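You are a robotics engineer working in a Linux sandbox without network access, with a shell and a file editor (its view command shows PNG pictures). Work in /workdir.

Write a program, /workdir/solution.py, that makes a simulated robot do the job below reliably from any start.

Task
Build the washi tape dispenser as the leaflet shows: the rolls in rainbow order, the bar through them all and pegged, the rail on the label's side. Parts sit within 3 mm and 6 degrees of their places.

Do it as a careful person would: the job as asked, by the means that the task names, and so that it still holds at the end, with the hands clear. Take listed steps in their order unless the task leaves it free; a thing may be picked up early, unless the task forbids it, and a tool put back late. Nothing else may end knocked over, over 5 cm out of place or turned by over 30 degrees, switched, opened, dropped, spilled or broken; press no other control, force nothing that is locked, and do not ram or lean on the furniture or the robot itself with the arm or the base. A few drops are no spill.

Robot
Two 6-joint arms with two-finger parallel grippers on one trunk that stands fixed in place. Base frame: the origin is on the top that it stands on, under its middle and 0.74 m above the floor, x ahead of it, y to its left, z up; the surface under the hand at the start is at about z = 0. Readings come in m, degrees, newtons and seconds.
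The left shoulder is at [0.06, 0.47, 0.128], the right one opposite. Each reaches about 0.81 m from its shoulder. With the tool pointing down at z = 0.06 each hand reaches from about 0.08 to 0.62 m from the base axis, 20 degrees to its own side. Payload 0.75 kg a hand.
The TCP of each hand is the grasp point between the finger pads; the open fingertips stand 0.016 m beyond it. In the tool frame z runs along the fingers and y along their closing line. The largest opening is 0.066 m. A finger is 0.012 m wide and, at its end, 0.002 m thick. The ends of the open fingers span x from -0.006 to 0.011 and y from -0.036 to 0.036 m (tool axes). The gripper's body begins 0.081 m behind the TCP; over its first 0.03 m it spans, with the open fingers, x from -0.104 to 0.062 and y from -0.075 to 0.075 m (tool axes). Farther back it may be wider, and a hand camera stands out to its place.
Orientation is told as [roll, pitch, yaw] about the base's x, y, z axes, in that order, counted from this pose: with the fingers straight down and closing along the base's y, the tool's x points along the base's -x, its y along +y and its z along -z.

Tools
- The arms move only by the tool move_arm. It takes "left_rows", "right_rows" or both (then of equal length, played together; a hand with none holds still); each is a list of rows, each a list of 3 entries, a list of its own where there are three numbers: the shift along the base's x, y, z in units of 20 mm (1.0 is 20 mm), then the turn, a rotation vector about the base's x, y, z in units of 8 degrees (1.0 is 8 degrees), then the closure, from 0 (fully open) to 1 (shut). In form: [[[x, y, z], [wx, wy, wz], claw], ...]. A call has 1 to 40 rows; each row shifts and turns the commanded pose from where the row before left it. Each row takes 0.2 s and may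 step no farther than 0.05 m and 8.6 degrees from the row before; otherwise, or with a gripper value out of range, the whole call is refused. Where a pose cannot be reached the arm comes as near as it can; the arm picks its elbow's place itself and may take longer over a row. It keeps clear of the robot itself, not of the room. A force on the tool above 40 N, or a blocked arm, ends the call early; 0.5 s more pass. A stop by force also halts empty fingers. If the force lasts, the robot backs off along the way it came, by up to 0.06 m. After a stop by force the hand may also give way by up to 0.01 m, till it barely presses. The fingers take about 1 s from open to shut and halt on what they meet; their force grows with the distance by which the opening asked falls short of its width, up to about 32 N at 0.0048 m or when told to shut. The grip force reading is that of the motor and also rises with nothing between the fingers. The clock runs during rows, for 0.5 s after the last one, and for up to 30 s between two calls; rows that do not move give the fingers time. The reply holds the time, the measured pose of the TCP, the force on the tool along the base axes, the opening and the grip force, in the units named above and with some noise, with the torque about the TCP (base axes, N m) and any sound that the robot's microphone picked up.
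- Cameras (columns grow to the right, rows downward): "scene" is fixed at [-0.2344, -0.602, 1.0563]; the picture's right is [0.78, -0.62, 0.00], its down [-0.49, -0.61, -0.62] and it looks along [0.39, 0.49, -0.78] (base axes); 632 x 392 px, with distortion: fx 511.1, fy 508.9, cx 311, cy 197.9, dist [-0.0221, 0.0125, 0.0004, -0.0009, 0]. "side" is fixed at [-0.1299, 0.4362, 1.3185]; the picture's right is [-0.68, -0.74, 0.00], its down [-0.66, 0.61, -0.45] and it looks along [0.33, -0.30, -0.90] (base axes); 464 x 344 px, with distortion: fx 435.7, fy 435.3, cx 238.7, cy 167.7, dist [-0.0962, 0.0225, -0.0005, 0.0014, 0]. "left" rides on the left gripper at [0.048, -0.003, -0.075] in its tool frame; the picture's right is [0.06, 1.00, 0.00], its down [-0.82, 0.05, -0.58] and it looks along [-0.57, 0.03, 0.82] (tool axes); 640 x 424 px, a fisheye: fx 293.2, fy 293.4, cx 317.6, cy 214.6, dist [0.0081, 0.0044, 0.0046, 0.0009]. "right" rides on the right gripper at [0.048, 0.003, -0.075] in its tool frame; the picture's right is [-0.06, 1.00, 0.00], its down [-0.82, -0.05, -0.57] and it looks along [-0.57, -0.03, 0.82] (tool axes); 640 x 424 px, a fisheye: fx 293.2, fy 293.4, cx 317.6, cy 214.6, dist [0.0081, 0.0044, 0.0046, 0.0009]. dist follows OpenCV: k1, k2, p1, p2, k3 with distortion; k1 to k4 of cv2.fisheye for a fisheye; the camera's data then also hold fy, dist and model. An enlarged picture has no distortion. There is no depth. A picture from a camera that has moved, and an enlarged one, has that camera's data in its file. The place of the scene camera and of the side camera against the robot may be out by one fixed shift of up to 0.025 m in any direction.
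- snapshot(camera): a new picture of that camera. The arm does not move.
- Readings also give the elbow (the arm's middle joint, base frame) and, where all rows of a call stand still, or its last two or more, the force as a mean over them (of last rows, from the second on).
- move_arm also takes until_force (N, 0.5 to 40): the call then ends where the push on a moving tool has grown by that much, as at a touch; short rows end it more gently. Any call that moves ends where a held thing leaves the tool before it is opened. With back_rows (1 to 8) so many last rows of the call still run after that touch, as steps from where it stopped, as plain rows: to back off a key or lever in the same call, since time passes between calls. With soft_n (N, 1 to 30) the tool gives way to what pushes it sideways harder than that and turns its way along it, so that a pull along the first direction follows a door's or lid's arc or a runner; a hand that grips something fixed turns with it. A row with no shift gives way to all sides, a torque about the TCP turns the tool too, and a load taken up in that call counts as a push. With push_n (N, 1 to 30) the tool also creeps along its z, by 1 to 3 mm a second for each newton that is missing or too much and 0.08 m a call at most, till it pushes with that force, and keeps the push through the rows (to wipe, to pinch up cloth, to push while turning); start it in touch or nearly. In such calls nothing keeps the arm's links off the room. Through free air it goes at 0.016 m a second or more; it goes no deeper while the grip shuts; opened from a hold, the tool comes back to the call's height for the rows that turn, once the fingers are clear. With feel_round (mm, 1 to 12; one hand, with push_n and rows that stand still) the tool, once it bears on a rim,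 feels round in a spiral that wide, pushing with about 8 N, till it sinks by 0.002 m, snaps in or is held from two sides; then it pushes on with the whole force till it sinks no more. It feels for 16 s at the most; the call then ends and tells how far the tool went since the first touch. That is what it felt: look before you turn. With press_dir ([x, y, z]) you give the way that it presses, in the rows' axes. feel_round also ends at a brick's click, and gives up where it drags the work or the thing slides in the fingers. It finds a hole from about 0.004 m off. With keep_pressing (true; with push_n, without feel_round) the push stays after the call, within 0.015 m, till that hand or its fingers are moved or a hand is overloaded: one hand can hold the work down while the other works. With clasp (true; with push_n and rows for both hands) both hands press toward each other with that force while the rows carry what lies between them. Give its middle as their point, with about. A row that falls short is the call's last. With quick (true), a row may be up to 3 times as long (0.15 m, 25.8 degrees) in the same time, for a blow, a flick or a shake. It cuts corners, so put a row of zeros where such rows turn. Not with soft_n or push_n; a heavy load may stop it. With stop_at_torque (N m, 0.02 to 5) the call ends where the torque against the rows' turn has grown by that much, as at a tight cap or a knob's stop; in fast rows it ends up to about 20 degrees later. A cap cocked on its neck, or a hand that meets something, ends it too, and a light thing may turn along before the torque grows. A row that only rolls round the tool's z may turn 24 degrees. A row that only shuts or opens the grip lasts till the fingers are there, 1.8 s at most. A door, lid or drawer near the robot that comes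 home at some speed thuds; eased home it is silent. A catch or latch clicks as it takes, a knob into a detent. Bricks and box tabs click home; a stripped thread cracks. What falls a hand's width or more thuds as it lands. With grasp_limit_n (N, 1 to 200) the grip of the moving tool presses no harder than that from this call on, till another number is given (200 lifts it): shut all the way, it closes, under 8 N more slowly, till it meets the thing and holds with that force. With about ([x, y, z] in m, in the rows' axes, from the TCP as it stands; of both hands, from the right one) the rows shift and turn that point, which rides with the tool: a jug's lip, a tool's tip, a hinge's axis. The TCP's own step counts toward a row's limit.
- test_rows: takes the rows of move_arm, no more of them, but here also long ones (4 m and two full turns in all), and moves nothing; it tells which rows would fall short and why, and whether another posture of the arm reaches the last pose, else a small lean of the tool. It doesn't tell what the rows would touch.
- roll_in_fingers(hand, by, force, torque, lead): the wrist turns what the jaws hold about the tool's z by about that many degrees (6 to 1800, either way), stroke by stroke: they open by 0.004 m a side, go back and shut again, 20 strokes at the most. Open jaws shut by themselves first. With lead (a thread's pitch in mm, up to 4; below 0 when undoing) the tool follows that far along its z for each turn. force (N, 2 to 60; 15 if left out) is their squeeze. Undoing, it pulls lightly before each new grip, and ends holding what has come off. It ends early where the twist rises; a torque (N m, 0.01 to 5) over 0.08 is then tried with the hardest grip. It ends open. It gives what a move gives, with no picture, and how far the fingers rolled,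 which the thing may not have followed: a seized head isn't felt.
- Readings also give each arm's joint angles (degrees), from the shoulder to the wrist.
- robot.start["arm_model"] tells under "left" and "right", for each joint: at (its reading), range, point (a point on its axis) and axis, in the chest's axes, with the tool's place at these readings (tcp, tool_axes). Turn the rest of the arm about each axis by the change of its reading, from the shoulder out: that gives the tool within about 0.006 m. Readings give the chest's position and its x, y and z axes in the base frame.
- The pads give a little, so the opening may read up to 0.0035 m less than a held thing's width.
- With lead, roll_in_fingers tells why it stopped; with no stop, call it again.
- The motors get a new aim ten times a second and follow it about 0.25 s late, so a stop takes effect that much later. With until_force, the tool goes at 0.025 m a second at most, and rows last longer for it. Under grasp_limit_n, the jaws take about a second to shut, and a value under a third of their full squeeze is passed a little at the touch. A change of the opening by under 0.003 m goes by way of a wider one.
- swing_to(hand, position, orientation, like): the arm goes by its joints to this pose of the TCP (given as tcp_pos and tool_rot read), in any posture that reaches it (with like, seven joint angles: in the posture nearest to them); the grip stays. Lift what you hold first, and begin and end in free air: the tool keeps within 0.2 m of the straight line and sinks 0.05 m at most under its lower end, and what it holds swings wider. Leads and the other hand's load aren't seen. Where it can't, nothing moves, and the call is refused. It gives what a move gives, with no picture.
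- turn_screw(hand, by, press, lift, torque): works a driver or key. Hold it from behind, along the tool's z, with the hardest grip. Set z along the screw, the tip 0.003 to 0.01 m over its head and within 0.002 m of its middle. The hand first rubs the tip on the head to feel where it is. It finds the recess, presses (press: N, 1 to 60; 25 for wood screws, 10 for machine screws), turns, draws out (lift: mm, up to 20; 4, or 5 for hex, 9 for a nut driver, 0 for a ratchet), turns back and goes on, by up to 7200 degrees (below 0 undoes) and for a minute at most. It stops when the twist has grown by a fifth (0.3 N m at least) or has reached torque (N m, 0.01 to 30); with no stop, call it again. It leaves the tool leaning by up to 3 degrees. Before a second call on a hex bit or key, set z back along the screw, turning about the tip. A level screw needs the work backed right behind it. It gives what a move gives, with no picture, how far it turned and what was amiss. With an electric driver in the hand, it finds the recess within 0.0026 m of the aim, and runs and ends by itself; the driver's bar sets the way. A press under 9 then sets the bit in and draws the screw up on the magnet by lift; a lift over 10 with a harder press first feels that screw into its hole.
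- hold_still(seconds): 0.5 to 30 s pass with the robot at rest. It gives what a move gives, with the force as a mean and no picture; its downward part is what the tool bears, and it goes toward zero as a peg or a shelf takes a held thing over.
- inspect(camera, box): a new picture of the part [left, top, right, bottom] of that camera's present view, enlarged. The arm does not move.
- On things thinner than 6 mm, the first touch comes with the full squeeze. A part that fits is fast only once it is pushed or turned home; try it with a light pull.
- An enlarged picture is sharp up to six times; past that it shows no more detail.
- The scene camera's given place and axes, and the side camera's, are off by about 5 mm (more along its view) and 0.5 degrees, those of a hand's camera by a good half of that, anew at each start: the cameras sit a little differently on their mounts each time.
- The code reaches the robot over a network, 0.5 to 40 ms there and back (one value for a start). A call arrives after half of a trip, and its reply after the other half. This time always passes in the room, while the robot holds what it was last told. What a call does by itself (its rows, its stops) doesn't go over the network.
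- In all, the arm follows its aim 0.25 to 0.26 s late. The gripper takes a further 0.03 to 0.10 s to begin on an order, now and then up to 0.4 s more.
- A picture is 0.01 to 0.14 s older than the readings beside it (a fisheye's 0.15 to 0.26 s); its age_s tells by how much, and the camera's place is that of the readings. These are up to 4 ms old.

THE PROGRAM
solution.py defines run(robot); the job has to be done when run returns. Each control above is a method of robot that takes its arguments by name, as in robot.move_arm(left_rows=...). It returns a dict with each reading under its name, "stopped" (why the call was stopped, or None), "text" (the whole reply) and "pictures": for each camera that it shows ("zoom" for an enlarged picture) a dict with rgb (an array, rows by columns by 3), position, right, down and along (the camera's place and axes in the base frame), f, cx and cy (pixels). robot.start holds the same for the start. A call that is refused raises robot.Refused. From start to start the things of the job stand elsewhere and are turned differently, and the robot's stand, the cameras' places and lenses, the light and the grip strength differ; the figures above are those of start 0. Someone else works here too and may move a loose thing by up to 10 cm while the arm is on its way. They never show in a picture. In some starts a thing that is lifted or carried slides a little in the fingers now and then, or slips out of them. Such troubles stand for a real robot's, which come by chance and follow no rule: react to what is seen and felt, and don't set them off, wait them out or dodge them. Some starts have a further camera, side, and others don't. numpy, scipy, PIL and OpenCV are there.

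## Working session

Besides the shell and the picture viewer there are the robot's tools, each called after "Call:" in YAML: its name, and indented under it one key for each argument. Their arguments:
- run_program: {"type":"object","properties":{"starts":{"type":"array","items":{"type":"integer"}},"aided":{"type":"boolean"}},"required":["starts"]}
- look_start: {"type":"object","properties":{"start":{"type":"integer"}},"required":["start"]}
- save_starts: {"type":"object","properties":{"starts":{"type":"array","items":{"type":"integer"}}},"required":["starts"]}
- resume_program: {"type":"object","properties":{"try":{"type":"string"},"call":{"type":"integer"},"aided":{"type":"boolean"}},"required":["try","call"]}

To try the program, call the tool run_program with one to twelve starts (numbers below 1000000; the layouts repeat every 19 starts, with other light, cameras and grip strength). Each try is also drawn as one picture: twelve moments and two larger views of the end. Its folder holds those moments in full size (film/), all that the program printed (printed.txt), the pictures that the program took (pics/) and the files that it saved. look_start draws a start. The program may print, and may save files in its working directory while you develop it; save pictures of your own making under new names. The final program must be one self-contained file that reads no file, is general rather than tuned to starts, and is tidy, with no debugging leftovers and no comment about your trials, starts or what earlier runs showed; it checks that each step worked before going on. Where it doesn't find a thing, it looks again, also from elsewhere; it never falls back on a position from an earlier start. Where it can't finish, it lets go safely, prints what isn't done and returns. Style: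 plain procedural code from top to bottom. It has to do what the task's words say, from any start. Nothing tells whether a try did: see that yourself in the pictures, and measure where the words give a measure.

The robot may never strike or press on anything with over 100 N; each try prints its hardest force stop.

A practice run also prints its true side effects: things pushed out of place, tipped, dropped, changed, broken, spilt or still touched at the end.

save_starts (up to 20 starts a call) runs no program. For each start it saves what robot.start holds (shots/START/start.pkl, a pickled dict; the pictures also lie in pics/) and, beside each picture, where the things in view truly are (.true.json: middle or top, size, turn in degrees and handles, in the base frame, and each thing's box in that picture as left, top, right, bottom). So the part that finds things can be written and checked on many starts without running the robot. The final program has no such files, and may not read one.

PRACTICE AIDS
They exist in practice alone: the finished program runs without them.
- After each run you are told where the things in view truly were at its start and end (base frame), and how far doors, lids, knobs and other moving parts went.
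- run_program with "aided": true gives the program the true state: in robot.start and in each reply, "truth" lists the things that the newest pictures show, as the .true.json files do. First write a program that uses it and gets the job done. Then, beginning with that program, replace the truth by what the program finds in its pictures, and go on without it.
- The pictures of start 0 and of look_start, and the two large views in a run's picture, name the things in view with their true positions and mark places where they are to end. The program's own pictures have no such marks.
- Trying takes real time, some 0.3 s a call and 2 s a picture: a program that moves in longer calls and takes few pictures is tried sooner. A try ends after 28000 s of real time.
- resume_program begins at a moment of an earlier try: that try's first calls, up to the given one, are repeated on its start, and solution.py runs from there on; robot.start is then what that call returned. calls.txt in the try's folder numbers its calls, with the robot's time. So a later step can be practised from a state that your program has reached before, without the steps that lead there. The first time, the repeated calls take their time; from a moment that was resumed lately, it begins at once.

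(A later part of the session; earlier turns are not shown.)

```bash
cd /workdir && cat src/j_skill.py
```

```text
# ---------------------------------------------------------------- taking, handing over and fitting parts

GROPES = [(0, 0), (0, 0), (0, -1), (0, 1), (1, 0), (-1, 0), (0, -2), (0, 0)]


def level_spin(job, thing):
    """Gives a round thing that lies on its side a level y axis, so that its grips close level."""
    T = world(thing)
    if thing.is_round and abs(T[2, 2]) < 0.98:
        turn_over(job, thing, turn(Z, np.arctan2(T[2, 1], T[2, 0]) / DEG))


def sight(job, arm, thing, neighbours=False):
    """Corrects the pose of a thing before the fingers by a new view; says whether it showed."""
    views = views_of(job, [arm], apply(world(arm.tool), 40 * Z), 90 if neighbours else 70)
    shown = any(map(is_good, tracks(job, views, thing)))
    for each in found_things(job) if shown and neighbours else []:
        if each is not thing and clearance([(each.shape, world(each))], [(thing.shape, world(thing))], 45) < 45:
            tracks(job, views, each)
    return shown


def in_fingers(job, arm, thing, grip):
    """Enters a thing as held; the fingers have pressed it square to their closing line."""
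    off = step_of(inverse(world(arm.tool) @ PADS) @ world(thing) @ grip.T @ PADS) * [1, 0, 1, 0, 1, 0]
    pads = world(arm.tool) @ PADS
    put_frame(job, thing, arm.tool, pads @ nudge(off) @ inverse(grip.T @ PADS))
    loosen(job, thing, grip_doubt(arm, thing, (1.5, 0.4, 1.5), (2.5, 3, 1.5)))
    arm.held, arm.grip = thing, grip


def holds(arm):
    return abs(arm.width + 1 - arm.grip.width) < min(4.5, 0.6 * arm.grip.width)


def take_hold(job, arm, thing, grip):
    """Closes a hand on a thing that lies somewhere or that the other hand offers."""
    def goal(back=0.0):
        return world(thing) @ grip.T @ shift(z=-back)

    points = apply(inverse(grip.T @ PADS), thing.shape.points)
    near, offered = 14 - points[np.abs(points[:, 0]) < 15, 2].min(), other_arm(job, arm).held
    arm.claw = 0.0
    travel(job, arm, joints_to(arm, goal(STANDOFF)))
    for back in (near, 1.5):
        if not sight(job, arm, thing, neighbours=back == near and not offered):
            if offered:
                thing.known = check_hold(job, other_arm(job, arm), arm)
                raise Setback(f'the {arm.side} hand does not see the {thing.name} as it was offered')
            lose(job, thing)
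        if not offered and clearance(fingers_at(goal(), opening_for(grip)), obstacles(job, thing)) < -1.8:
            raise Setback(f'there is no room for that grip on the {thing.name}')
        arm.way_out, arm.claw = goal(STANDOFF), 1 - opening_for(grip) / OPENING
        if back < near:
            settle(job, arm, goal(near), goal(near)[:3, 3], 3, 2.5)
        slide(job, arm, goal(back))
    settle(job, arm, goal(), apply(goal(), PADS[:3, 3]), 0.8 if grip.width < 14 else 1.2, 1.5)
    set_fingers(job, arm, 0)
    arm.grip = grip
    if not holds(arm):
        thing.known, thing.astray = False, thing.is_part
        raise Setback(f'the {arm.side} hand missed the {thing.name}')
    in_fingers(job, arm, thing, grip)


def back_out(job, arm):
    goal, arm.way_out = arm.way_out, None
    if goal is not None:
        slide(job, arm, goal)


def let_go(job, arm):
    """Opens a hand just enough and draws it back."""
    arm.held, arm.way_out = None, world(arm.tool) @ shift(z=-STANDOFF)
    set_fingers(job, arm, opening_for(arm.grip))
    back_out(job, arm)


def check_hold(job, arm, viewer):
    """Sees by the viewer's camera how a part lies in a hand, for it may have slid or swung; the hand's own camera
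    tells a swing only of a long part. Says whether it showed."""
    part, views = arm.held, views_of(job, [viewer], apply(world(viewer.tool), 40 * Z), 70)
    if not holds(arm):
        raise Setback(f'the {part.name} is not in the {arm.side} hand')
    before, fits = saved_belief(job), tracks(job, views, part)
    most, best = sum(fit.support * is_good(fit) for fit in fits), saved_belief(job)
    for swing in range(-84, 85, 14) if fits and most < 0.72 and (part.shape.radius > 35 or viewer is not arm) else []:
        restore_belief(job, before)
        part.T = PADS @ turn(Y, swing) @ inverse(PADS) @ part.T
        for fit in tracks(job, views, part):
            if is_good(fit) and fit.support > max(most, 0.78) and fit.length > part.shape.radius:
                most, best = fit.support, saved_belief(job)
    restore_belief(job, best)
    return most > 0.68


def pick_up(job, step):
    """Lifts a part from where it lies; one that is already threaded is only taken hold of."""
    part, threaded = step.part, is_threaded(step)
    level_spin(job, part)
    if threaded:
        arm, grip = first_grip(job, part, np.zeros((1, 1, 1)), along_base(step, -step.way * short_of(step)))
    else:
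        arm, grip = first_grip(job, part, grip_values(job, step), Z * LIFT)
    go_home(job, other_arm(job, arm))
    part.tried.append(world(part) @ grip.T)
    take_hold(job, arm, part, grip)
    part.tried.clear()
    arm.way_out = None if threaded else shift(z=LIFT) @ world(arm.tool)
    back_out(job, arm)


def present_grip(arm):
    return Record(T=inverse(arm.held.T), width=arm.grip.width, cost=0)


def put_down(job, arm):
    part, T = arm.held, resting_place(job, arm)
    go_home(job, other_arm(job, arm))
    travel(job, arm, joints_to(arm, shift(z=LIFT) @ T @ inverse(part.T)))
    slide(job, arm, T @ inverse(part.T), free=False)
    miss_thing(job, part)
    let_go(job, arm)


def hand_over(job, step, giver):
    """Passes a part to the other hand; if that would lead nowhere, lays it down to be taken anew."""
    taker = other_arm(job, giver)
    offer = (job, step.part, giver, present_grip(giver), grip_values(job, step)[:2])
    plan = next_handover(*offer) or next_handover(*offer, room=1)
    if plan is None:
        put_down(job, giver)
        return
    go_home(job, taker)
    travel(job, giver, plan[1])
    check_hold(job, giver, giver)
    take_hold(job, taker, step.part, plan[0])
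    let_go(job, giver)


def seat_of(step):
    """A part's seat in the room. Where it goes into loose parts, the seat follows their marks."""
    T = world(step.base) @ step.part.seat
    marks = [apply(world(thing), point) for thing, point in step.marks]
    if marks:
        T = pose(rotation(np.cross(T[:3, 0], unit(marks[-1] - marks[0]))) @ T[:3, :3], np.mean(marks, 0))
    return T


def along_base(step, vector):
    return world(step.base)[:3, :3] @ vector


def tipped(degrees):
    """A cheek's pose when it is tipped onto one lower corner, and that drawn in from the end of its slot."""
    corner = shift(0, -30 * np.sign(degrees), -29)
    return shift(y=degrees / 3) @ corner @ turn(X, degrees) @ inverse(corner)


def tool_for(step, out, aside=0 * X):
    """The tool pose that has the held part so many mm short of its seat, with its leading end set aside.
    A part that goes in level is carried a little high; far through its first opening, it is swung about that."""
    depth, pivot = step.gates[0] - out, mouth_of(step, step.gates[0])
    place = along_base(step, step.way * out + 1.3 * Z * (1 - step.way[2]))
    T = shift(*place) @ seat_of(step) @ tipped(step.cant * (depth < 5)) @ inverse(step.part.T)
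    if depth < 40:
        return shift(*along_base(step, aside)) @ T
    return pose(rotation(along_base(step, np.cross(aside, step.way)) / depth), pivot) @ shift(*-pivot) @ T


def is_in_place(step, leeway=2.6):
    off = off_seat(step)
    along = abs(step.part.seat[:3, :3] @ off[:3] @ step.way)
    mm, degrees = np.linalg.norm(off[:3]), np.linalg.norm(off[3:]) / DEG
    return along < leeway and mm < 2.8 and degrees < 5.5 and short_of(step) < 3.2


def mouth_of(step, out):
    """Where the part's leading end is when the part is so far short of its seat."""
    return seat_of(step)[:3, 3] + along_base(step, step.way * (out - step.nose))


def nearest_same(step):
    """Of the turns that leave a part alike, the one that brings its axes nearest to its seat's."""
    T = inverse(seat_of(step)) @ world(step.part)
    return max(step.part.same, key=lambda same: np.trace(T @ same))


def off_seat(step):
    """The step from a part's seat to where it is; a round part's spin doesn't count."""
    off = step_of(inverse(seat_of(step)) @ world(step.part) @ nearest_same(step))
    return off * (1, 1, 1, 1, 1, not step.part.is_round)


def short_of(step):
    """How far a part has still to go along its way in, at the corner that lags most."""
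    off = off_seat(step)
    return ((off[:3] + np.cross(off[3:], step.part.shape.points)) @ step.part.seat[:3, :3].T @ step.way).max()


def is_threaded(step):
    """Whether the bar is so far in that it would lie there by itself, or another part is strung on it."""
    off = step.part.seat[:3, :3] @ off_seat(step)[:3]
    if step.part.shape is BAR:
        return np.linalg.norm(off[1:]) < 12 and abs(off[0]) < step.gates[0] - step.nose
    return step.strung and step.bar.seated and np.linalg.norm(off) < 40


def gauge_depth(job, step):
    """Sees from both ends how far the bar is in; its long edges alone would fit at any depth."""
    bar, views = step.part, []
    for s in BOTH:
        points = apply(seat_of(step), block(np.arange(75, 130, 10) * s, (-6, 6), [8]))
        views += go_and_see(job, points, [along_base(step, (0.2 * s, 0.5 * t, 1)) for t in BOTH], 160, 90)
    follow_base(job, views, step.base)
    before, most, best = saved_belief(job), 10, None
    for x in range(-72, 73, 6):
        put_frame(job, bar, step.base, seat_of(step) @ shift(x))
        loosen(job, bar, spread(np.array([2.5, 1, 1]), np.array([1, 1.5, 0.7])))
        evidence = sum(fit.evidence for fit in tracks(job, views, bar))
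        if evidence > most:
            most, best = evidence, saved_belief(job)
        restore_belief(job, before)
    if best is None:
        lose(job, bar)
    restore_belief(job, best)
    bar.known = True


def watch(job, step, arms):
    """Corrects the poses of a part and of what it goes into by new views.
    For each arm, says whether it saw the part as believed: True, False, or None if it can't tell."""
    views = views_of(job, arms, mouth_of(step, step.gates[0] + 12), 80 + 15 * len(step.marks[1:]))
    follow_base(job, views, step.base)
    if arms[0].held:
        loosen(job, step.part, grip_doubt(arms[0], step.part, 0, (0, 2, 0)))
    return [next((bool(is_good(fit)) for fit in tracks(job, [view], step.part)), None) for view in views]


def post_watcher(job, step, arms):
    """Brings the idle hand to a new place from which its camera sees the part go in, and adds it to the arms."""
    tools = [tool_for(step, out) for out in np.linspace(0, step.start, 5)] + [tool_for(step, 0) @ shift(z=-STANDOFF)]
    points = apply(tool_for(step, step.gates[0] + 5) @ step.part.T, step.part.shape.points)
    points = points[np.linalg.norm(points - mouth_of(step, step.gates[0]), axis=1) < step.focus]
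    marks = [apply(world(thing), at) + circle(5, 4, 12) for thing, at in step.marks]
    points = np.vstack([points[::len(points) // 24 + 1], *marks])
    busy = [body for T in tools for body in body_of(arms[0], joints_to(arms[0], T))[:4]]
    screens = [body for out in (5, -9) for body in hand_at(tool_for(step, step.gates[-1] + out), arms[0].width)]
    sides = [along_base(step, side) for side in step.sides]
    point = viewpoint(job, free_arms(job), points, sides, 150, step.eyes[-2:], busy, screens)
    if point is not None:
        travel(job, point.arm, point.q)
        step.eyes.append(world(point.arm.camera)[:3, 3])
        arms[1:] = [point.arm]


def keep_in_sight(job, step, arms, choosy=True):
    """Watches the held part. Looks from elsewhere if no hand sees it or, when choosy, if the idle hand doesn't."""
    seen = watch(job, step, arms)
    if not any(seen) or choosy and not seen[-1]:
        post_watcher(job, step, arms)
        firm, seen = check_hold(job, arms[0], arms[0]), watch(job, step, arms)
        if not (firm and seen[0] or seen[-1]):
            step.part.known = False
            raise Setback(f'the {step.part.name} does not show in the hand')


def line_up(job, step, arms, gate, aside):
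    """Holds the part still and in line before an opening, at each of its hovers in turn."""
    for hover in step.hovers:
        for first in (True, False):
            keep_in_sight(job, step, arms, choosy=first and hover == step.hovers[0])
            mouth = mouth_of(step, max(gate + hover, step.gates[0]))
            if not settle(job, arms[0], tool_for(step, gate + hover, aside), mouth, step.mm, step.degrees):
                break


def across(step, a, b):
    """A vector across the way in, in the base's axes."""
    return np.roll((0, a, b), np.argmax(np.abs(step.way)))


def choose_cant(job, step, arm):
    """Tips a part to the side on which the arm has more room."""
    rooms = {}
    for cant in (step.cant, -step.cant):
        step.cant = cant
        q = joints_to(arm, tool_for(step, step.gates[0]))
        rooms[cant] = min(room_for(body_of(arm, q)[:4], obstacles(job, step.part)), joint_room(q))
    step.cant = max(rooms, key=rooms.get)


def hook_in(job, step, arm, aside):
    """Feels for the slot with the low corner of a tipped part, draws that to the slot's end and rights the part."""
    end = -np.sign(step.cant) * Y
    feel = [(2.5 + t / 6, 1.8 * np.sin(t) * X) for t in np.linspace(0, 4 * np.pi, 17)]
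    path = [(-2, 0), (1, 0), *feel, (4.8, 2.5 * end), (4.8, 5 * end), (4.8, 5 * end), (5.5, 2.2 * end), (8, 2 * end)]
    tools = [tool_for(step, step.gates[0] - depth, aside + over) for depth, over in path]
    follow(job, (arm, [joints_to(arm, T) for T in tools]), free=False)


def swayed(step, out, aside, shares):
    """As tool_for, with the part shifted two ways and twisted by these shares of its sway."""
    a, b, twist = np.multiply(step.sway, shares)
    return tool_for(step, out, aside + across(step, a, b)) @ step.part.T @ turn(Z, twist) @ inverse(step.part.T)


def wiggle(job, step, arm, out, aside):
    """Keeps pushing and circles about the line, so that a part that hangs on a rim slips in.
    The circles are set against the way in which the push has bent the arm aside."""
    bent = (world(step.part) - tool_for(step, out, aside) @ step.part.T)[:3, 3] @ world(step.base)[:3, :3]
    aside = aside - np.clip(0.8 * bent, -3, 3) * across(step, 1, 1)
    tools = [swayed(step, out, aside, np.sin(t) * np.array([np.cos(12 * t), np.sin(12 * t), np.sin(7 * t)]))
             for t in np.linspace(0, np.pi, 37)]
    follow(job, (arm, [joints_to(arm, T) for T in tools]), free=False)


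def tap(job, step, arm, out, aside):
    """Lifts a part a little and sets it down in ever other places till it drops in: for an opening that would
    lean along if the part were dragged over it."""
    last = np.zeros(3)
    for k in range(1, 19):
        height = off_seat(step)[2]
        if height < max(out, 1.3):
            return
        new = np.sin(k * np.array([4.1, 2.3, 1.4])) * min(1, 0.35 + k / 12)
        path = ((4, last), (4, new), (4, new), (0, new), (-6, new))
        tools, last = [swayed(step, height + lift, aside, shares) for lift, shares in path], new
        follow(job, (arm, [joints_to(arm, T) for T in tools]), free=False)


def gives_way(job, step, arms, gate, out, aside):
    """Pushes the part on through an opening, to so far short of its seat; says whether it went along."""
    slide(job, arms[0], tool_for(step, out, aside), 4, free=False)
    for again in (False, True):
        if step.feel and (again or short_of(step) > out + 5):
            step.feel(job, step, arms[0], out, aside)
        seen = watch(job, step, arms)
        if (any(seen) or False not in seen) and short_of(step) < min(out + 5.3, gate - 2.6):
            return True
    return False


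def has_room(job, step, arm):
    """Whether the hand, as it holds the part now, has room to take it all the way."""
    T, others = tool_for(step, max(step.end, 0)), obstacles(job, step.part)
    return clearance([(PALM, T)], others) > 4 and clearance(fingers_at(T, arm.width), others) > -1.5


def pass_gate(job, step, arms, gate):
    """Guides the part's leading end through an opening, and home after the last one. Where it meets the rim,
    tries again, a little aside and watched from elsewhere."""
    arm = arms[0]
    pushes = [out for out in [gate - step.probe] if out > step.end] + [step.end] * (gate == step.gates[-1])
    for attempt, grope in enumerate(GROPES):
        if attempt and not has_room(job, step, arm):
            raise Setback(f'the {step.part.name} has shifted too far in the fingers')
        aside = step.grope * across(step, *grope)
        slide(job, arm, tool_for(step, gate + step.hovers[0], aside), 6, free=not attempt)
        if attempt in (1, 7) and not is_threaded(step):
            post_watcher(job, step, arms)
        line_up(job, step, arms, gate, aside)
        if step.cant:
            hook_in(job, step, arm, aside)
        if all(gives_way(job, step, arms, gate, out, aside) for out in pushes):
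            return
        if is_threaded(step) and short_of(step) < gate - 12:
            return
    raise Setback(f'the {step.part.name} does not go in')


def set_out(job, step, arms):
    """Carries a part to where its way in begins."""
    arm = arms[0]
    choose_cant(job, step, arm)
    above = joints_to(arm, np.array([shift(z=z) @ tool_for(step, step.start) for z in (25, 12, 0)]))
    travel(job, arm, above[np.argmin(np.minimum(posture_costs(above) + (0, 5, 10), (99, 98, 97)))])
    post_watcher(job, step, arms)
    keep_in_sight(job, step, arms, choosy=False)
    slide(job, arm, tool_for(step, step.start))
    arm.way_out = tool_for(step, step.start)
    settle(job, arm, arm.way_out, mouth_of(step, step.start), step.mm + 1, step.degrees + 1)
    if step.squeeze:
        set_fingers(job, arm, 0, step.squeeze)


def leave(job, step, arm, T):
    """Lets go of a part on the base, where it is to come to rest at the pose T."""
    put_frame(job, step.part, step.base, T)
    loosen(job, step.part, spread(1.5, np.degrees(1.2 / step.part.shape.radius)))
    step.part.known = False
    let_go(job, arm)


def fit_in(job, step, arm):
    """Carries a part to its place, guides it in and lets go. A threaded part is never drawn back."""
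    arms = [arm]
    go_home(job, other_arm(job, arm))
    try:
        (post_watcher if is_threaded(step) else set_out)(job, step, arms)
        for gate in step.gates:
            if short_of(step) > gate - 6:
                pass_gate(job, step, arms, gate)
        if is_threaded(step):
            settle(job, arm, tool_for(step, 0), world(arm.tool)[:3, 3], (0.7, 0.7, 2), 2)
    except Setback:
        if is_threaded(step):
            leave(job, step, arm, world(step.part))
        raise
    leave(job, step, arm, shift(*along_base(step, step.way * short_of(step) * is_threaded(step))) @ seat_of(step))
    step.part.known = any(watch(job, step, arms)) and is_in_place(step)


def carry_on(job, step, arm):
    """Takes a held part one move nearer to its place: in, to the other hand or back onto the table."""
    part = step.part
    if is_threaded(step):
        turn_over(job, part, nearest_same(step))
        return fit_in(job, step, arm)
    if not check_hold(job, arm, arm) and not part.known:
        return put_down(job, arm)
    options = cheapest(placing_costs(job, step, [present_grip(arm)])[:, arm.number], 1)
    if not options:
        return hand_over(job, step, arm)
    step.way = step.ways[options[0][0]]
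    turn_over(job, part, inverse(part.same[options[0][1]]))
    return fit_in(job, step, arm)


def size_up(job, step):
    """Finds a step's part if need be and sees how it lies."""
    if not step.part.found:
        search(job, step.part)
    if step.part.shape is BAR and is_threaded(step):
        gauge_depth(job, step)
    get_to_know(job, step.part)
    turn_over(job, step.part, nearest_same(step))


def mount(job, step):
    """Does one step of the leaflet, from whatever state its part is in."""
    part = step.part
    for attempt in range(0 if part.seated else 8):
        get_to_know(job, step.base)
        if len(free_arms(job)) == 2:
            size_up(job, step)
            if is_in_place(step, 2.6 if step.way[2] else 1.1 + 0.25 * attempt):
                put_frame(job, part, step.base, seat_of(step))
                loosen(job, part, part.play)
                part.seated = True
                break
            pick_up(job, step)
        carry_on(job, step, next(arm for arm in job.arms if arm.held))
    if not part.seated:
        raise Setback(f'no hand gets the {part.name} in')


def recover(job):
    """After a setback: sees what the hands still hold and takes them out of the way."""
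    for arm in job.arms:
        if arm.held and not holds(arm):
            miss_thing(job, arm.held)
            arm.held = None
        if arm.claw == 1:
            set_fingers(job, arm, 0 if arm.held else max(arm.width + 8, opening_for(arm.grip)))
        back_out(job, arm)
    for arm in sorted(job.arms, key=lambda arm: bool(arm.held)):
        go_home(job, arm)
        reset_aim(job, arm)
```

```bash
cd /workdir && cat mont.py | head -30; ./py - <<'E'
from PIL import Image
import glob
fs=[f'runs/032_start205/pics/{n}_zoom.png' for n in (869,870,878,879,882,883,887,888,891,894,897,900)]
W=Image.new('RGB',(1600,1200))
for k,f in enumerate(fs):
    W.paste(Image.open(f).resize((400,400)),(k%4*400,k//4*400))
W.save('v/a.png')
E
```

```text
import sys
from PIL import Image, ImageDraw
def mont(files,out,cols=3,scale=1.0):
    ims=[Image.open(f).convert('RGB') if isinstance(f,str) else Image.fromarray(f) for f in files]
    w=max(i.width for i in ims);h=max(i.height for i in ims)
    W=Image.new('RGB',(w*min(cols,len(ims)),h*((len(ims)+cols-1)//cols)))
    for i,im in enumerate(ims):
        W.paste(im,((i%cols)*w,(i//cols)*h))
    if scale!=1: W=W.resize((int(W.width*scale),int(W.height*scale)),Image.LANCZOS)
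    for i,im in enumerate(ims):
        if isinstance(files[i],str): ImageDraw.Draw(W).text((int((i%cols)*w*scale)+3,int((i//cols)*h*scale)+3),files[i].split('/')[-1],fill=(255,255,0))
    W.save(out)
if __name__=='__main__':
    mont(sys.argv[3:],'/workdir/v/a.png',int(sys.argv[1]),float(sys.argv[2]))
```

View /workdir/v/a.png

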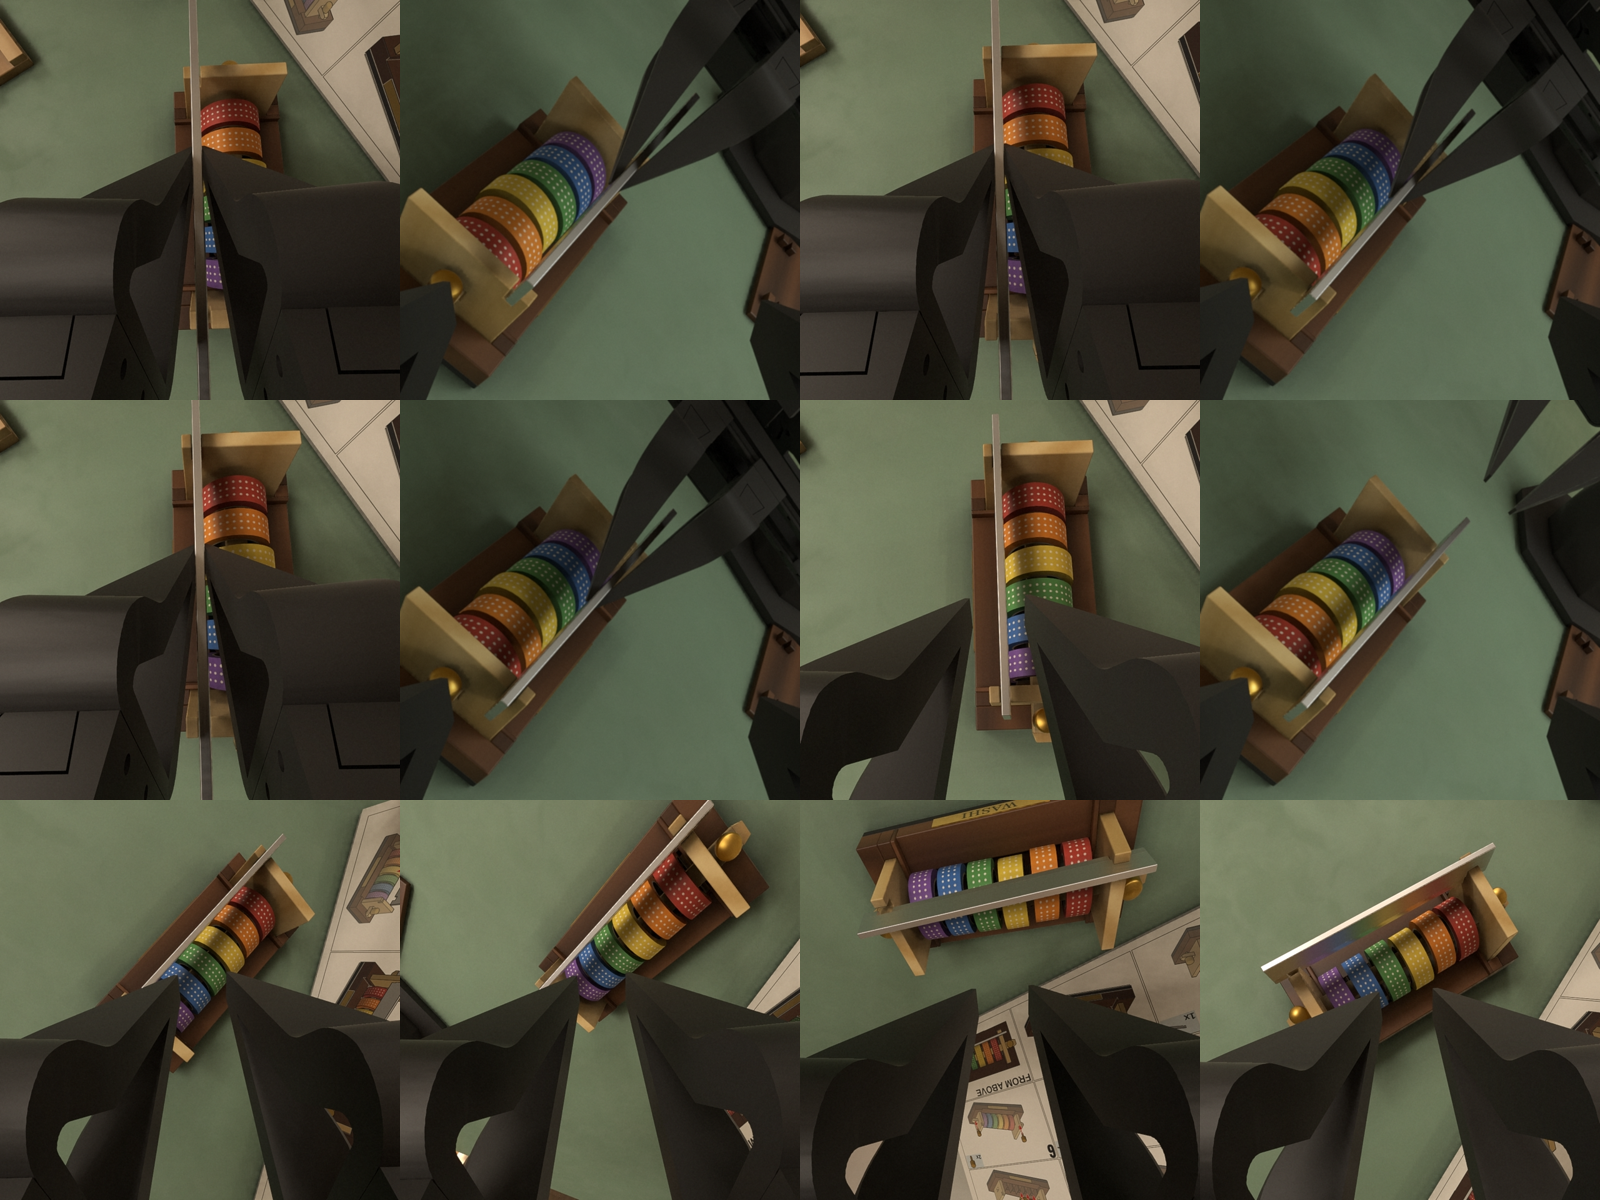

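```bash
cd /workdir && cp -r src src_032 && ./build.sh exp/rec.py exp/dbg.py; cat src/i_look.py
```

```text
# ---------------------------------------------------------------- looking round

SURVEY = ((140, 300, 520), (140, 290, 370), (140, 200, 230), (140, 130, 90),
          (410, 200, 110), (410, 220, 240), (410, 290, 370), (410, 300, 520))


def free_arms(job):
    return [arm for arm in job.arms if not arm.held]


def go_home(job, arm):
    if not arm.held:
        arm.claw = 0.0
    if np.abs(arm.q - home_joints(arm)).max() > 5 * DEG:
        travel(job, arm, home_joints(arm))


def views_of(job, arms, spot, reach):
    """Once the arms are at rest, their views of what lies within reach of a spot."""
    take_reading(job, job.robot.hold_still(seconds=0.5))
    views = []
    for arm in arms:
        x, y, z = apply(inverse(world(arm.camera)), spot)
        views.append(take_view(job, arm, np.clip(reach / abs(z), 0.2, 0.9), np.clip((x / z, y / z), -0.6, 0.6)))
    return views


def go_and_see(job, points, sides, distance, reach, earlier=()):
    """Takes a free hand's camera to where it sees the points anew. Returns that view in a list, or no view."""
    point = viewpoint(job, free_arms(job), points, sides, distance, [view.eye for view in earlier])
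    if point is None:
        return []
    travel(job, point.arm, point.q)
    return views_of(job, [point.arm], points.mean(0), reach)


def survey(job):
    """Views of the whole table from both hands."""
    views = []
    for y, x, to in SURVEY:
        tools = [tool_looking(arm, (x, s * y, 335), (to, s * y, 0), X) for arm, s in zip(job.arms, (1, -1))]
        follow(job, *((arm, joint_line(arm, arm.q, joints_to(arm, T))) for arm, T in zip(job.arms, tools)))
        views += [take_view(job, arm, 0.9) for arm in job.arms]
    follow(job, *((arm, joint_line(arm, arm.q, home_joints(arm))) for arm in job.arms))
    return views


def tracks(job, views, thing):
    """The fits of a thing in those of some views that can tell."""
    fits = []
    for view in views:
        recall(job, view)
        fits.append(track(job, view, thing))
    return [fit for fit in fits if fit]


def miss_thing(job, thing):
    """Enters a thing as missing; a part may then lie in any way, also on other things."""
    attach(job, thing, None)
    thing.found, thing.seated, thing.astray = False, False, thing.is_part


def review(job, views):
    """Follows the loose things through some views and looks for those that are not where they were."""
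    for thing in sorted(found_things(job), key=lambda thing: -thing.shape.radius):
        fits = tracks(job, views, thing) if thing.parent is None else []
        if fits and not any(map(is_good, fits)):
            miss_thing(job, thing)
    for thing in 2 * list(job.things.values()):
        if not thing.found:
            find(job, views, thing)
    take_reading(job, job.reading)


def search(job, thing):
    """Looks for a missing thing where it was last, then at its holder, then all over the table."""
    for spot in [world(each)[:3, 3] for each in (thing, job.things.get(thing.home)) if each]:
        if spot.any() and not thing.found:
            views = []
            for side in (Y, -Y):
                views += go_and_see(job, circle(60, 25, 8, spot), [Z + 0.3 * side], 280, 220, views)
            review(job, views)
    if not thing.found and len(free_arms(job)) == 2:
        for arm in job.arms:
            go_home(job, arm)
        review(job, survey(job))
    if not thing.found:
        raise Setback(f'the {thing.name} is not to be seen')


def lose(job, thing):
    miss_thing(job, thing)
    raise Setback(f'the {thing.name} is not where it was')


def follow_base(job, views, base):
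    """Follows the base and the parts on it through some views; it is lost if they mostly don't fit."""
    fits = tracks(job, views, base)
    if not any(map(is_good, fits)):
        loosen(job, base, level_doubt(base, (2, 2, 0), (0, 0, 1)))
    fits += [fit for thing in found_things(job) if thing.parent is base for fit in tracks(job, views, thing)]
    if sum(fit.length * (is_good(fit) - 0.35) for fit in fits) <= 0:
        lose(job, base)


def find_label(job, base):
    """Turns the base's axes so that its brass label faces -y."""
    lead, views = 0, []
    for attempt, s in enumerate(3 * BOTH):
        label = block(range(-30, 31, 5), [41 * s], (11, 13, 15))
        side = s * world(base)[:3, 1] + 0.8 * Z
        for view in go_and_see(job, apply(world(base), label), [side], 190, 110, views):
            views.append(view)
            follow_base(job, [view], base)
            points = apply(relative(job, base, view.arm.camera)[0], label)
            if s * unit(relative(job, view.arm.camera, base)[0][:3, 3] - label.mean(0))[1] > 0.4:
                lead += s * (sample(likeness(job, view, 'brass'), project(view, points)[None]).mean() - 0.2)
        if attempt and abs(lead) > 0.08:
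            turn_over(job, base, turn(Z, 180 * (lead > 0)))
            return
    raise Setback('the label is not to be seen')


def examine(job, part):
    """Looks at a part from near and from several sides, till it is sure how the part lies."""
    T, views, good = world(part), [], []
    face = T[:3, np.argmin(part.shape.high - part.shape.low)] * (0.8 if part.shape is CHEEK else 0.3)
    for s in 2 * BOTH:
        new = go_and_see(job, apply(T, part.shape.points[::5]), [Z + s * face], 170, part.shape.radius + 50, views)
        good += filter(is_good, tracks(job, new, part))
        views += new
        if len(good) > 1 and is_sure(part, good) and choose_twin(job, views, part):
            return
        if len(views) > 1 and not good:
            break
    lose(job, part)


def get_to_know(job, thing):
    """Finds a thing if need be and sees from near how it lies."""
    if not thing.found:
        search(job, thing)
    if not thing.known:
        (examine if thing.is_part else find_label)(job, thing)
    thing.known = True


def get_bearings(job):
    for arm in job.arms:
        reset_aim(job, arm)
    views = survey(job)
    for arm in job.arms:
        arm.table = table_tone([view for view in views if view.arm is arm])
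        seat_camera(job, take_view(job, arm, 0.45, (0, -0.2)))
    find_leaflet(job, views)
    review(job, views)
    find_leaflet(job, views)
    for thing in found_things(job):
        thing.known = thing.shape is ROLL and abs(world(thing)[2, 2]) < 0.1
```

Call:
run_program:
  starts: [205]
  aided: true

```text
start 205: the program ran to its end; ended at 1063 s after 864 calls; force stops 0; side effects: none; picture: runs/033_start205/film.png
truly, at the start (base frame, m): dispenser base middle [0.341, -0.254, 0.015], turned -119.0 degrees; dotted tape roll middle [0.241, 0.1, 0.029], turned -172.0 degrees; dotted tape roll middle [0.221, 0.249, 0.029], turned -172.0 degrees; dotted tape roll middle [0.254, 0.001, 0.029], turned -172.0 degrees; dotted tape roll middle [0.234, 0.15, 0.029], turned -172.0 degrees; dotted tape roll middle [0.248, 0.05, 0.029], turned -172.0 degrees; dotted tape roll middle [0.227, 0.199, 0.029], turned -172.0 degrees; end cheek middle [0.411, 0.182, 0.035], turned -76.0 degrees; lock peg middle [0.113, 0.1, 0.006], turned 112.0 degrees; end cheek middle [0.424, 0.128, 0.035], turned -76.0 degrees; lock peg middle [0.346, 0.219, 0.006], turned -4.0 degrees; spindle bar middle [0.057, -0.286, 0.018], turned -114.0 degrees; notched rail middle [0.105, -0.307, 0.016], turned -114.0 degrees; roll holder middle [0.236, 0.125, 0.007], turned -82.0 degrees; parts holder middle [0.429, 0.109, 0.011], turned -76.0 degrees; leaflet middle [0.587, -0.24, 0.133], turned -91.0 degrees
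truly, at the end (base frame, m): dispenser base middle [0.355, -0.251, 0.015], turned -117.0 degrees; dotted tape roll middle [0.378, -0.209, 0.033], turned 152.0 degrees; dotted tape roll middle [0.369, -0.225, 0.033], turned 152.0 degrees; dotted tape roll middle [0.36, -0.243, 0.033], turned 153.0 degrees; dotted tape roll middle [0.351, -0.26, 0.033], turned 153.0 degrees; dotted tape roll middle [0.343, -0.276, 0.033], turned 152.0 degrees; dotted tape roll middle [0.333, -0.294, 0.033], turned 153.0 degrees; end cheek middle [0.386, -0.192, 0.037], turned -117.0 degrees; lock peg middle [0.317, -0.322, 0.041], turned -104.0 degrees; end cheek middle [0.325, -0.31, 0.037], turned -117.0 degrees; lock peg middle [0.392, -0.182, 0.041], turned 76.0 degrees; spindle bar middle [0.355, -0.252, 0.038], turned 62.0 degrees; notched rail middle [0.336, -0.241, 0.063], turned 63.0 degrees; bar rest middle [0.081, -0.297, 0.007], turned -114.0 degrees; roll holder middle [0.237, 0.124, 0.007], turned -82.0 degrees; leaflet middle [0.587, -0.24, 0.133], turned -91.0 degrees
The dispenser is built.
```

```bash
cd /workdir && cat dev.py; cat runs/032_start205/pics/897_zoom.json | tr -d ' \n'; echo; cat src/e_vision.py
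```

```text
import glob,sys,pickle,time
import os
for f in sorted(glob.glob('/workdir/%s/*.py'%os.environ.get('SRC','src'))): exec(compile(open(f).read(),f,'exec'))
from PIL import Image
from mont import mont
from data import load,rgb
np.set_printoptions(precision=2,suppress=True,linewidth=200)
def draw_edges(job,view,things=None,scale=1,crop=None,gain=1):
    im=cv2.resize(np.uint8(np.clip(view.rgb*gain,0,255)),None,fx=scale,fy=scale,interpolation=cv2.INTER_CUBIC)
    for th in things if things is not None else found_things(job):
        e=visible_edges(view,th,relative(job,th,view.arm.camera)[0],blockers_of(job,view,th) if th.at is not None else [])
        for u,s in zip(e.pixels,e.outline): cv2.circle(im,tuple(np.round(((u+.5)*scale-.5)*16).astype(int).tolist()),10,(255,0,255) if s else (0,255,255),-1,cv2.LINE_AA,4)
    return im
def old_job(d):
    n=int(d.split('start')[1]);start=pickle.load(open(f'/workdir/shots/{n}/start.pkl','rb'))
    job=make_job(Record(start=start));L=[l for l in load(d) if l['cam'] in('left','right')];V=[]
    for l in L:
        for a in job.arms: a.q=joints_for(a,read_pose(l['read'],a.side))
        v=make_view(job,job.arms[l['cam']=='right'],dict(l['pic'],rgb=rgb(l)));v.l=l;V.append(v)
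    for a in job.arms: a.table=table_tone([v for v in V if v.arm is a])
    return job,V
def old_attend(job,v):
    for a,q in zip(job.arms,v.joints): set_joints(job,a,q);a.width=1000*v.l['read'][a.side+'_gripper_width']
def calls(d):
    out=[];f=open(d+'/calls.pkl','rb')
    while True:
        try: out.append(pickle.load(f))
        except Exception: return out
def picfile(d,C,i): return sorted(glob.glob(d+'/pics/*_zoom.png'),key=lambda f:int(f.split('/')[-1].split('_')[0]))[sum(c[0]=='inspect' for c in C[:i])]
def picture(d,C,i): return dict(C[i][2]['pictures']['zoom'],rgb=np.array(Image.open(picfile(d,C,i)).convert('RGB')))
def survey_job(d):
    C=calls(d);job=make_job(Record(start=C[0][2]));V=[];job.truth={}
    for i,(n,kw,r) in enumerate(C):
        if len(V)>19: break
        if n=='move_arm': take_reading(job,r)
        if n=='inspect':
            V.append(make_view(job,job.arms[kw['camera']=='right'],picture(d,C,i)));V[-1].reading=job.reading;V[-1].n=i
        for t in r.get('truth') or []: job.truth[t['name'],tuple(t['centre'])]=t
    for a in job.arms: a.table=table_tone([v for v in V[:16] if v.arm is a])
    return job,V
TN={'roll':'dotted tape roll','holder':None,'bar':'spindle bar','cheek':'end cheek','rail':'notched rail','base':'dispenser base','rest':None,'peg':'lock peg','leaflet':None}
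def truth_of(truths,th):
    name=TN[th.name.split()[-1]] or th.name;p=apply(world(th),th.shape.middle)
    c=[t for t in truths if t['name']==name]
    if not c: return None,None
    t=min(c,key=lambda t:np.linalg.norm(np.array(t['centre'])*1000-p));return t,p-np.array(t['centre'])*1000
def snap(job):
    ix={id(f):k for k,f in enumerate(job.frames)}
    return np.float32(job.cov),[{k:(ix.get(id(v)) if k in('parent','held') else v) for k,v in vars(f).items() if k in('T','parent','held','q','offset','width','table','found','known','astray','sag','grip','claw')} for f in job.frames],job.fixtures.get('leaflet',(0,None))[1]
def s6(v): return np.r_[v[:3],v[3:]/DEG]
def unsnap(job,st):
    job.cov=np.float64(st[0]);job.cov+=1e-6*np.diag(np.diag(job.cov))
    for f,d in zip(job.frames,st[1]): vars(f).update({k:(None if v is None else job.frames[v]) if k in('parent','held') else v for k,v in d.items()})
    if st[2] is not None: job.fixtures['leaflet']=(LEAFLET,st[2])
class Run:
    def __init__(s,d):
        s.d=d=sorted(glob.glob(f'/workdir/runs/*{d}'))[-1];s.C=calls(d);s.S={};f=open(d+'/states.pkl','rb')
        while True:
            try: n,st=pickle.load(f);s.S[n]=st
            except Exception: break
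        s.job=make_job(Record(start=s.C[0][2]));s.steps=steps_of(s.job)
    def at(s,n):
        unsnap(s.job,s.S[n]);s.job.reading=[c[2] for c in s.C[:n] if c[0]!='inspect'][-1]
        return s.job,make_view(s.job,s.job.arms[s.C[n][1]['camera']=='right'],picture(s.d,s.C,n))
def wrap(a): return (a+np.pi)%(2*np.pi)-np.pi
{"position":[0.2756,-0.1443,0.228],"right":[0.6883,0.7251,0.0213],"down":[0.4021,-0.4058,0.8207],"along":[0.6038,-0.5563,-0.571],"f":467.2,"cx":317.8,"cy":408.0,"age_s":0.228}


# ---------------------------------------------------------------- pictures and colours

TONE_LOW, TONE_STEP, TONE_COUNT = np.array([-1.0, -1.8, -2.8]), np.array([0.025, 0.025, 0.2]), (104, 120, 20)


def make_palette():
    """For each material, a table of how likely each tone is to be of it."""
    tones = TONE_LOW + TONE_STEP * (np.indices(TONE_COUNT).reshape(3, -1).T + 0.5)
    density = {name: (1 + np.sum(((tones - mean) / deviation) ** 2, 1) / 8) ** -5.5 / np.prod(deviation)
               for name, (mean, deviation) in MATERIALS.items()}
    total = sum(density.values()) + 0.3
    alike = {'brass': density['yellow'] + 0.8 * density['orange'], 'yellow': density['brass'],
             'orange': 0.8 * density['brass']}
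    return {name: (density[name] / (total - alike.get(name, 0))).astype(np.float32) for name in density}


def tones_of(rgb):
    light = np.log(rgb + np.float32(6))
    return np.stack([light[..., 0] - light[..., 1], light[..., 2] - light[..., 1], light[..., 1]], -1)


def table_tone(views):
    """The tone of the green table top in one camera's views, which sets that camera's white balance."""
    tones = np.vstack([tones_of(view.rgb[::6, ::6]).reshape(-1, 3) for view in views])
    tones = tones[(tones[:, 2] > 4) & (tones[:, 0] + tones[:, 1] < -0.2) & (tones[:, 0] < 0.05)]
    middle = np.median(tones, 0)
    for reach in (0.12, 0.08, 0.05):
        middle = np.median(tones[np.linalg.norm(tones[:, :2] - middle[:2], axis=1) < reach], 0)
    return middle


def make_view(job, arm, picture):
    return Record(arm=arm, rgb=cv2.GaussianBlur(np.float32(picture['rgb']), (0, 0), 0.7), f=picture['f'],
                  centre=np.array([picture['cx'], picture['cy']]), joints=[each.q for each in job.arms],
                  eye=world(arm.camera)[:3, 3], cells=None)


def likeness(job, view, material):
    """How likely each pixel is to show the material."""
    if view.cells is None:
        cells = (tones_of(cv2.GaussianBlur(view.rgb, (0, 0), 0.8)) - view.arm.table - TONE_LOW) / TONE_STEP
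        view.cells = np.ravel_multi_index(tuple(np.moveaxis(cells.astype(int), -1, 0)), TONE_COUNT, mode='clip')
    return job.palette[material][view.cells]


def project(view, points):
    return view.centre + view.f * points[..., :2] / np.maximum(points[..., 2:], 1)


def in_frame(view, points, border=0):
    pixels, last = project(view, points), np.array(view.rgb.shape[1::-1]) - 1
    return (points[..., 2] > 10) & np.all((pixels > border) & (pixels < last - border), -1)


def sample(image, pixels):
    pixels = np.float32(pixels)
    return cv2.remap(image, pixels[..., 0], pixels[..., 1], cv2.INTER_LINEAR, borderMode=cv2.BORDER_REPLICATE)


def blockers_of(job, view, thing):
    """All that may hide a thing, as (shape, pose in the camera, margin)."""
    to_camera = inverse(world(view.arm.camera))
    blockers = [(each.shape, to_camera @ world(each), 0.5) for each in found_things(job) if each is not thing]
    blockers += [(shape, to_camera @ T, 8) for shape, T in job.fixtures.values()]
    for arm in job.arms:
        tool, margin = to_camera @ world(arm.tool), 0.5 if arm is view.arm else 1.3 if arm.held is thing else 2.5
        blockers += [(shape, T, margin) for shape, T in fingers_at(tool, arm.width)]
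        if arm is not view.arm:
            blockers.append((PALM, tool, 4))
    return blockers


def unblocked(points, blockers):
    """Which points, given in the camera's frame, it can see."""
    free = np.ones(len(points), bool)
    rays = unit(points)
    for shape, T, margin in blockers:
        middle = apply(T, shape.middle)
        near = free & (middle @ middle - np.maximum(rays @ middle, 0) ** 2 < (shape.radius + margin) ** 2)
        if near.any():
            back = inverse(T)
            free[near] = ~hidden_by(shape, back[:3, 3], apply(back, points[near]), margin)
    return free


# ---------------------------------------------------------------- fitting a shape's edges to a picture

SWELL = 0.2


def visible_edges(view, thing, T, blockers):
    """The edge points that show at the pose T in the camera: their pixels, outward normals and how a step of
    the pose moves them. Of some things only the top counts, as their sides lie in shade or mirror what is near."""
    rows, eye = thing.shape.edges, inverse(T)[:3, 3]
    fronts = [np.sum((eye - rows[:, :3]) * rows[:, k:k + 3], 1) > 0 for k in (6, 9)]
    if thing.top_only:
        up = (world(view.arm.camera) @ T)[2, :3]
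        fronts = [front & (rows[:, k:k + 3] @ up > 0.6) for front, k in zip(fronts, (6, 9))]
    outline = fronts[0] != fronts[1]
    points = apply(T, rows[:, :3])
    shown = (outline | fronts[0] & (np.sum(rows[:, 6:9] * rows[:, 9:12], 1) < 0.6)) & in_frame(view, points, 4)
    shown[shown] = ~hidden_by(thing.shape, eye, rows[shown, :3])
    shown[shown] = unblocked(points[shown], blockers)
    rows, points = rows[shown], points[shown]
    pixels = project(view, points)
    along = unit(project(view, points + 0.1 * rows[:, 3:6] @ T[:3, :3].T) - pixels)
    normals = np.c_[along[:, 1], -along[:, 0]]
    front, back = (np.where(fronts[k][shown, None], rows[:, 6:9], rows[:, 9:12]) for k in (0, 1))
    outward = unit(back - front * np.sum(front * back, 1, keepdims=True))
    normals[np.sum((project(view, points + 0.1 * outward @ T[:3, :3].T) - pixels) * normals, 1) < 0] *= -1
    scale = view.f / points[:, 2]
    slope = scale[:, None] * np.c_[normals, -np.sum(normals * points[:, :2], 1) / points[:, 2]] @ T[:3, :3]
    length = rows[:, 12] * np.linalg.norm(np.cross(rows[:, 3:6], unit(eye - rows[:, :3])), axis=1)
    return Record(pixels=pixels, normals=normals, along=along, outline=outline[shown], scale=scale, length=length,
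                  J=np.c_[slope, np.cross(rows[:, :3], slope)])


def edge_matches(view, edges, reach, like):
    """For each edge point the best four steps in the picture along its normal: their offsets and weights."""
    offsets = np.arange(-reach - 3, reach + 4.0)
    pixels = edges.pixels[:, None] + edges.normals[:, None] * offsets[:, None]
    profile = np.sqrt(sum(sample(view.rgb, pixels + k * edges.along[:, None]) for k in (-1.5, 0, 1.5)) / 3 + 10)
    change = profile[:, 2:] - profile[:, :-2]
    grey = change.mean(2)
    steep = np.sqrt(grey ** 2 + 3 * np.sum((change - grey[..., None]) ** 2, 2))
    before, here, after = steep[:, 1:-3], steep[:, 2:-2], steep[:, 3:-1]
    at = offsets[3:-3] + np.clip(0.5 * (before - after) / np.minimum(before - 2 * here + after, -1e-6), -0.5, 0.5)
    own = sample(like, pixels)
    inside, outside = own[:, :-6], own[:, 6:]
    weight = ((here >= before) & (here > after)) * np.clip((here - 0.1) / 0.4, 0, 1)
    weight *= np.where(edges.outline[:, None], (0.1 + 0.9 * inside) * (1 - 0.65 * outside),
                       0.3 * np.minimum(inside, outside))
    best = np.argsort(-weight, 1)[:, :4]
    return np.take_along_axis(at, best, 1), np.take_along_axis(weight, best, 1)


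def best_start(edges, at, weight, cov, blur):
    """Of many steps drawn from the prior, the one that puts most edge points near a match."""
    draws = np.random.default_rng(0).normal(size=(1500, 6)) * np.linspace(0, 1.7, 1500)[:, None] ** 0.5
    steps = draws @ np.linalg.cholesky(cov).T
    some = slice(None, None, len(at) // 120 + 1)
    miss = np.float32(at[some] - (steps @ edges.J[some].T)[..., None]) / np.float32(blur)
    votes = (np.float32(weight[some]) / (1 + miss ** 2)).max(2) @ edges.length[some] / edges.length[some].sum()
    return steps[np.argmax(votes - 0.002 * np.sum(draws ** 2, 1))]


def fit_edges(job, view, thing, prior, cov, blockers, farthest=80):
    """Fits a thing's pose in the camera to the picture, from coarse to fine. None if too little of it shows.
    Blur and rounded edges swell or shrink an outline, so that is fitted too, lest it be taken for distance."""
    like, T = likeness(job, view, thing.material), prior
    cov = cov + spread(0.02, 0.02)
    firmness, reach = block_diag(np.linalg.inv(cov), SWELL ** -2), None
    for stage in range(6):
        edges = visible_edges(view, thing, T, blockers)
        if edges.length[edges.outline].sum() < 12:
            return None
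        widest = 3 * np.sqrt(np.sum(edges.J @ cov * edges.J, 1).max())
        reach = int(np.clip(widest, 5, farthest)) if stage == 0 else max(reach // 3, 3)
        at, weight = edge_matches(view, edges, reach, like)
        noise, J = np.hypot(0.5, 0.12 * edges.scale), np.c_[edges.J, edges.outline * edges.scale]
        gone, step = np.r_[step_of(inverse(prior) @ T), 0], np.zeros(7)
        if stage == 0 and reach > 6:
            step[:6] = best_start(edges, at, weight, cov, reach / 8)
        for blur in np.geomspace(reach / 4, reach / 12, 6):
            sigma = np.hypot(noise, blur)[:, None]
            miss = at - (J @ step)[:, None]
            share = weight * np.exp(-0.5 * (miss / sigma) ** 2)
            share /= share.sum(1, keepdims=True) + 0.06
            trust = share * (edges.length / 4)[:, None] / np.minimum(sigma, 3) ** 2
            information = (J.T * trust.sum(1)) @ J
            pull = J.T @ np.sum(trust * miss, 1) + information @ (gone + step)
            step = np.linalg.solve(information + firmness, pull) - gone
        T = prior @ nudge((gone + step)[:6])
        if reach == 3:
            break
    rim, met = edges.length * edges.outline, share.sum(1)
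    inside, outside = sample(like, edges.pixels[:, None] + edges.normals[:, None] * np.array([[-2.5], [3]])).T
    free = np.c_[np.eye(6), -information[:6, 6] / (information[6, 6] + (SWELL * edges.scale.mean()) ** -2)]
    free *= min(1, edges.scale.mean() / 3) ** 2
    return Record(T=T, information=free @ information[:, :6], pull=free @ pull, length=rim.sum(),
                  strain=(gone + step)[:6] @ firmness[:6, :6] @ (gone + step)[:6], support=rim @ met / rim.sum(),
                  colour=rim @ inside / rim.sum(), contrast=rim @ (inside - outside) / rim.sum(),
                  evidence=edges.length @ (met - 0.5) + rim @ (inside - 0.5))
```

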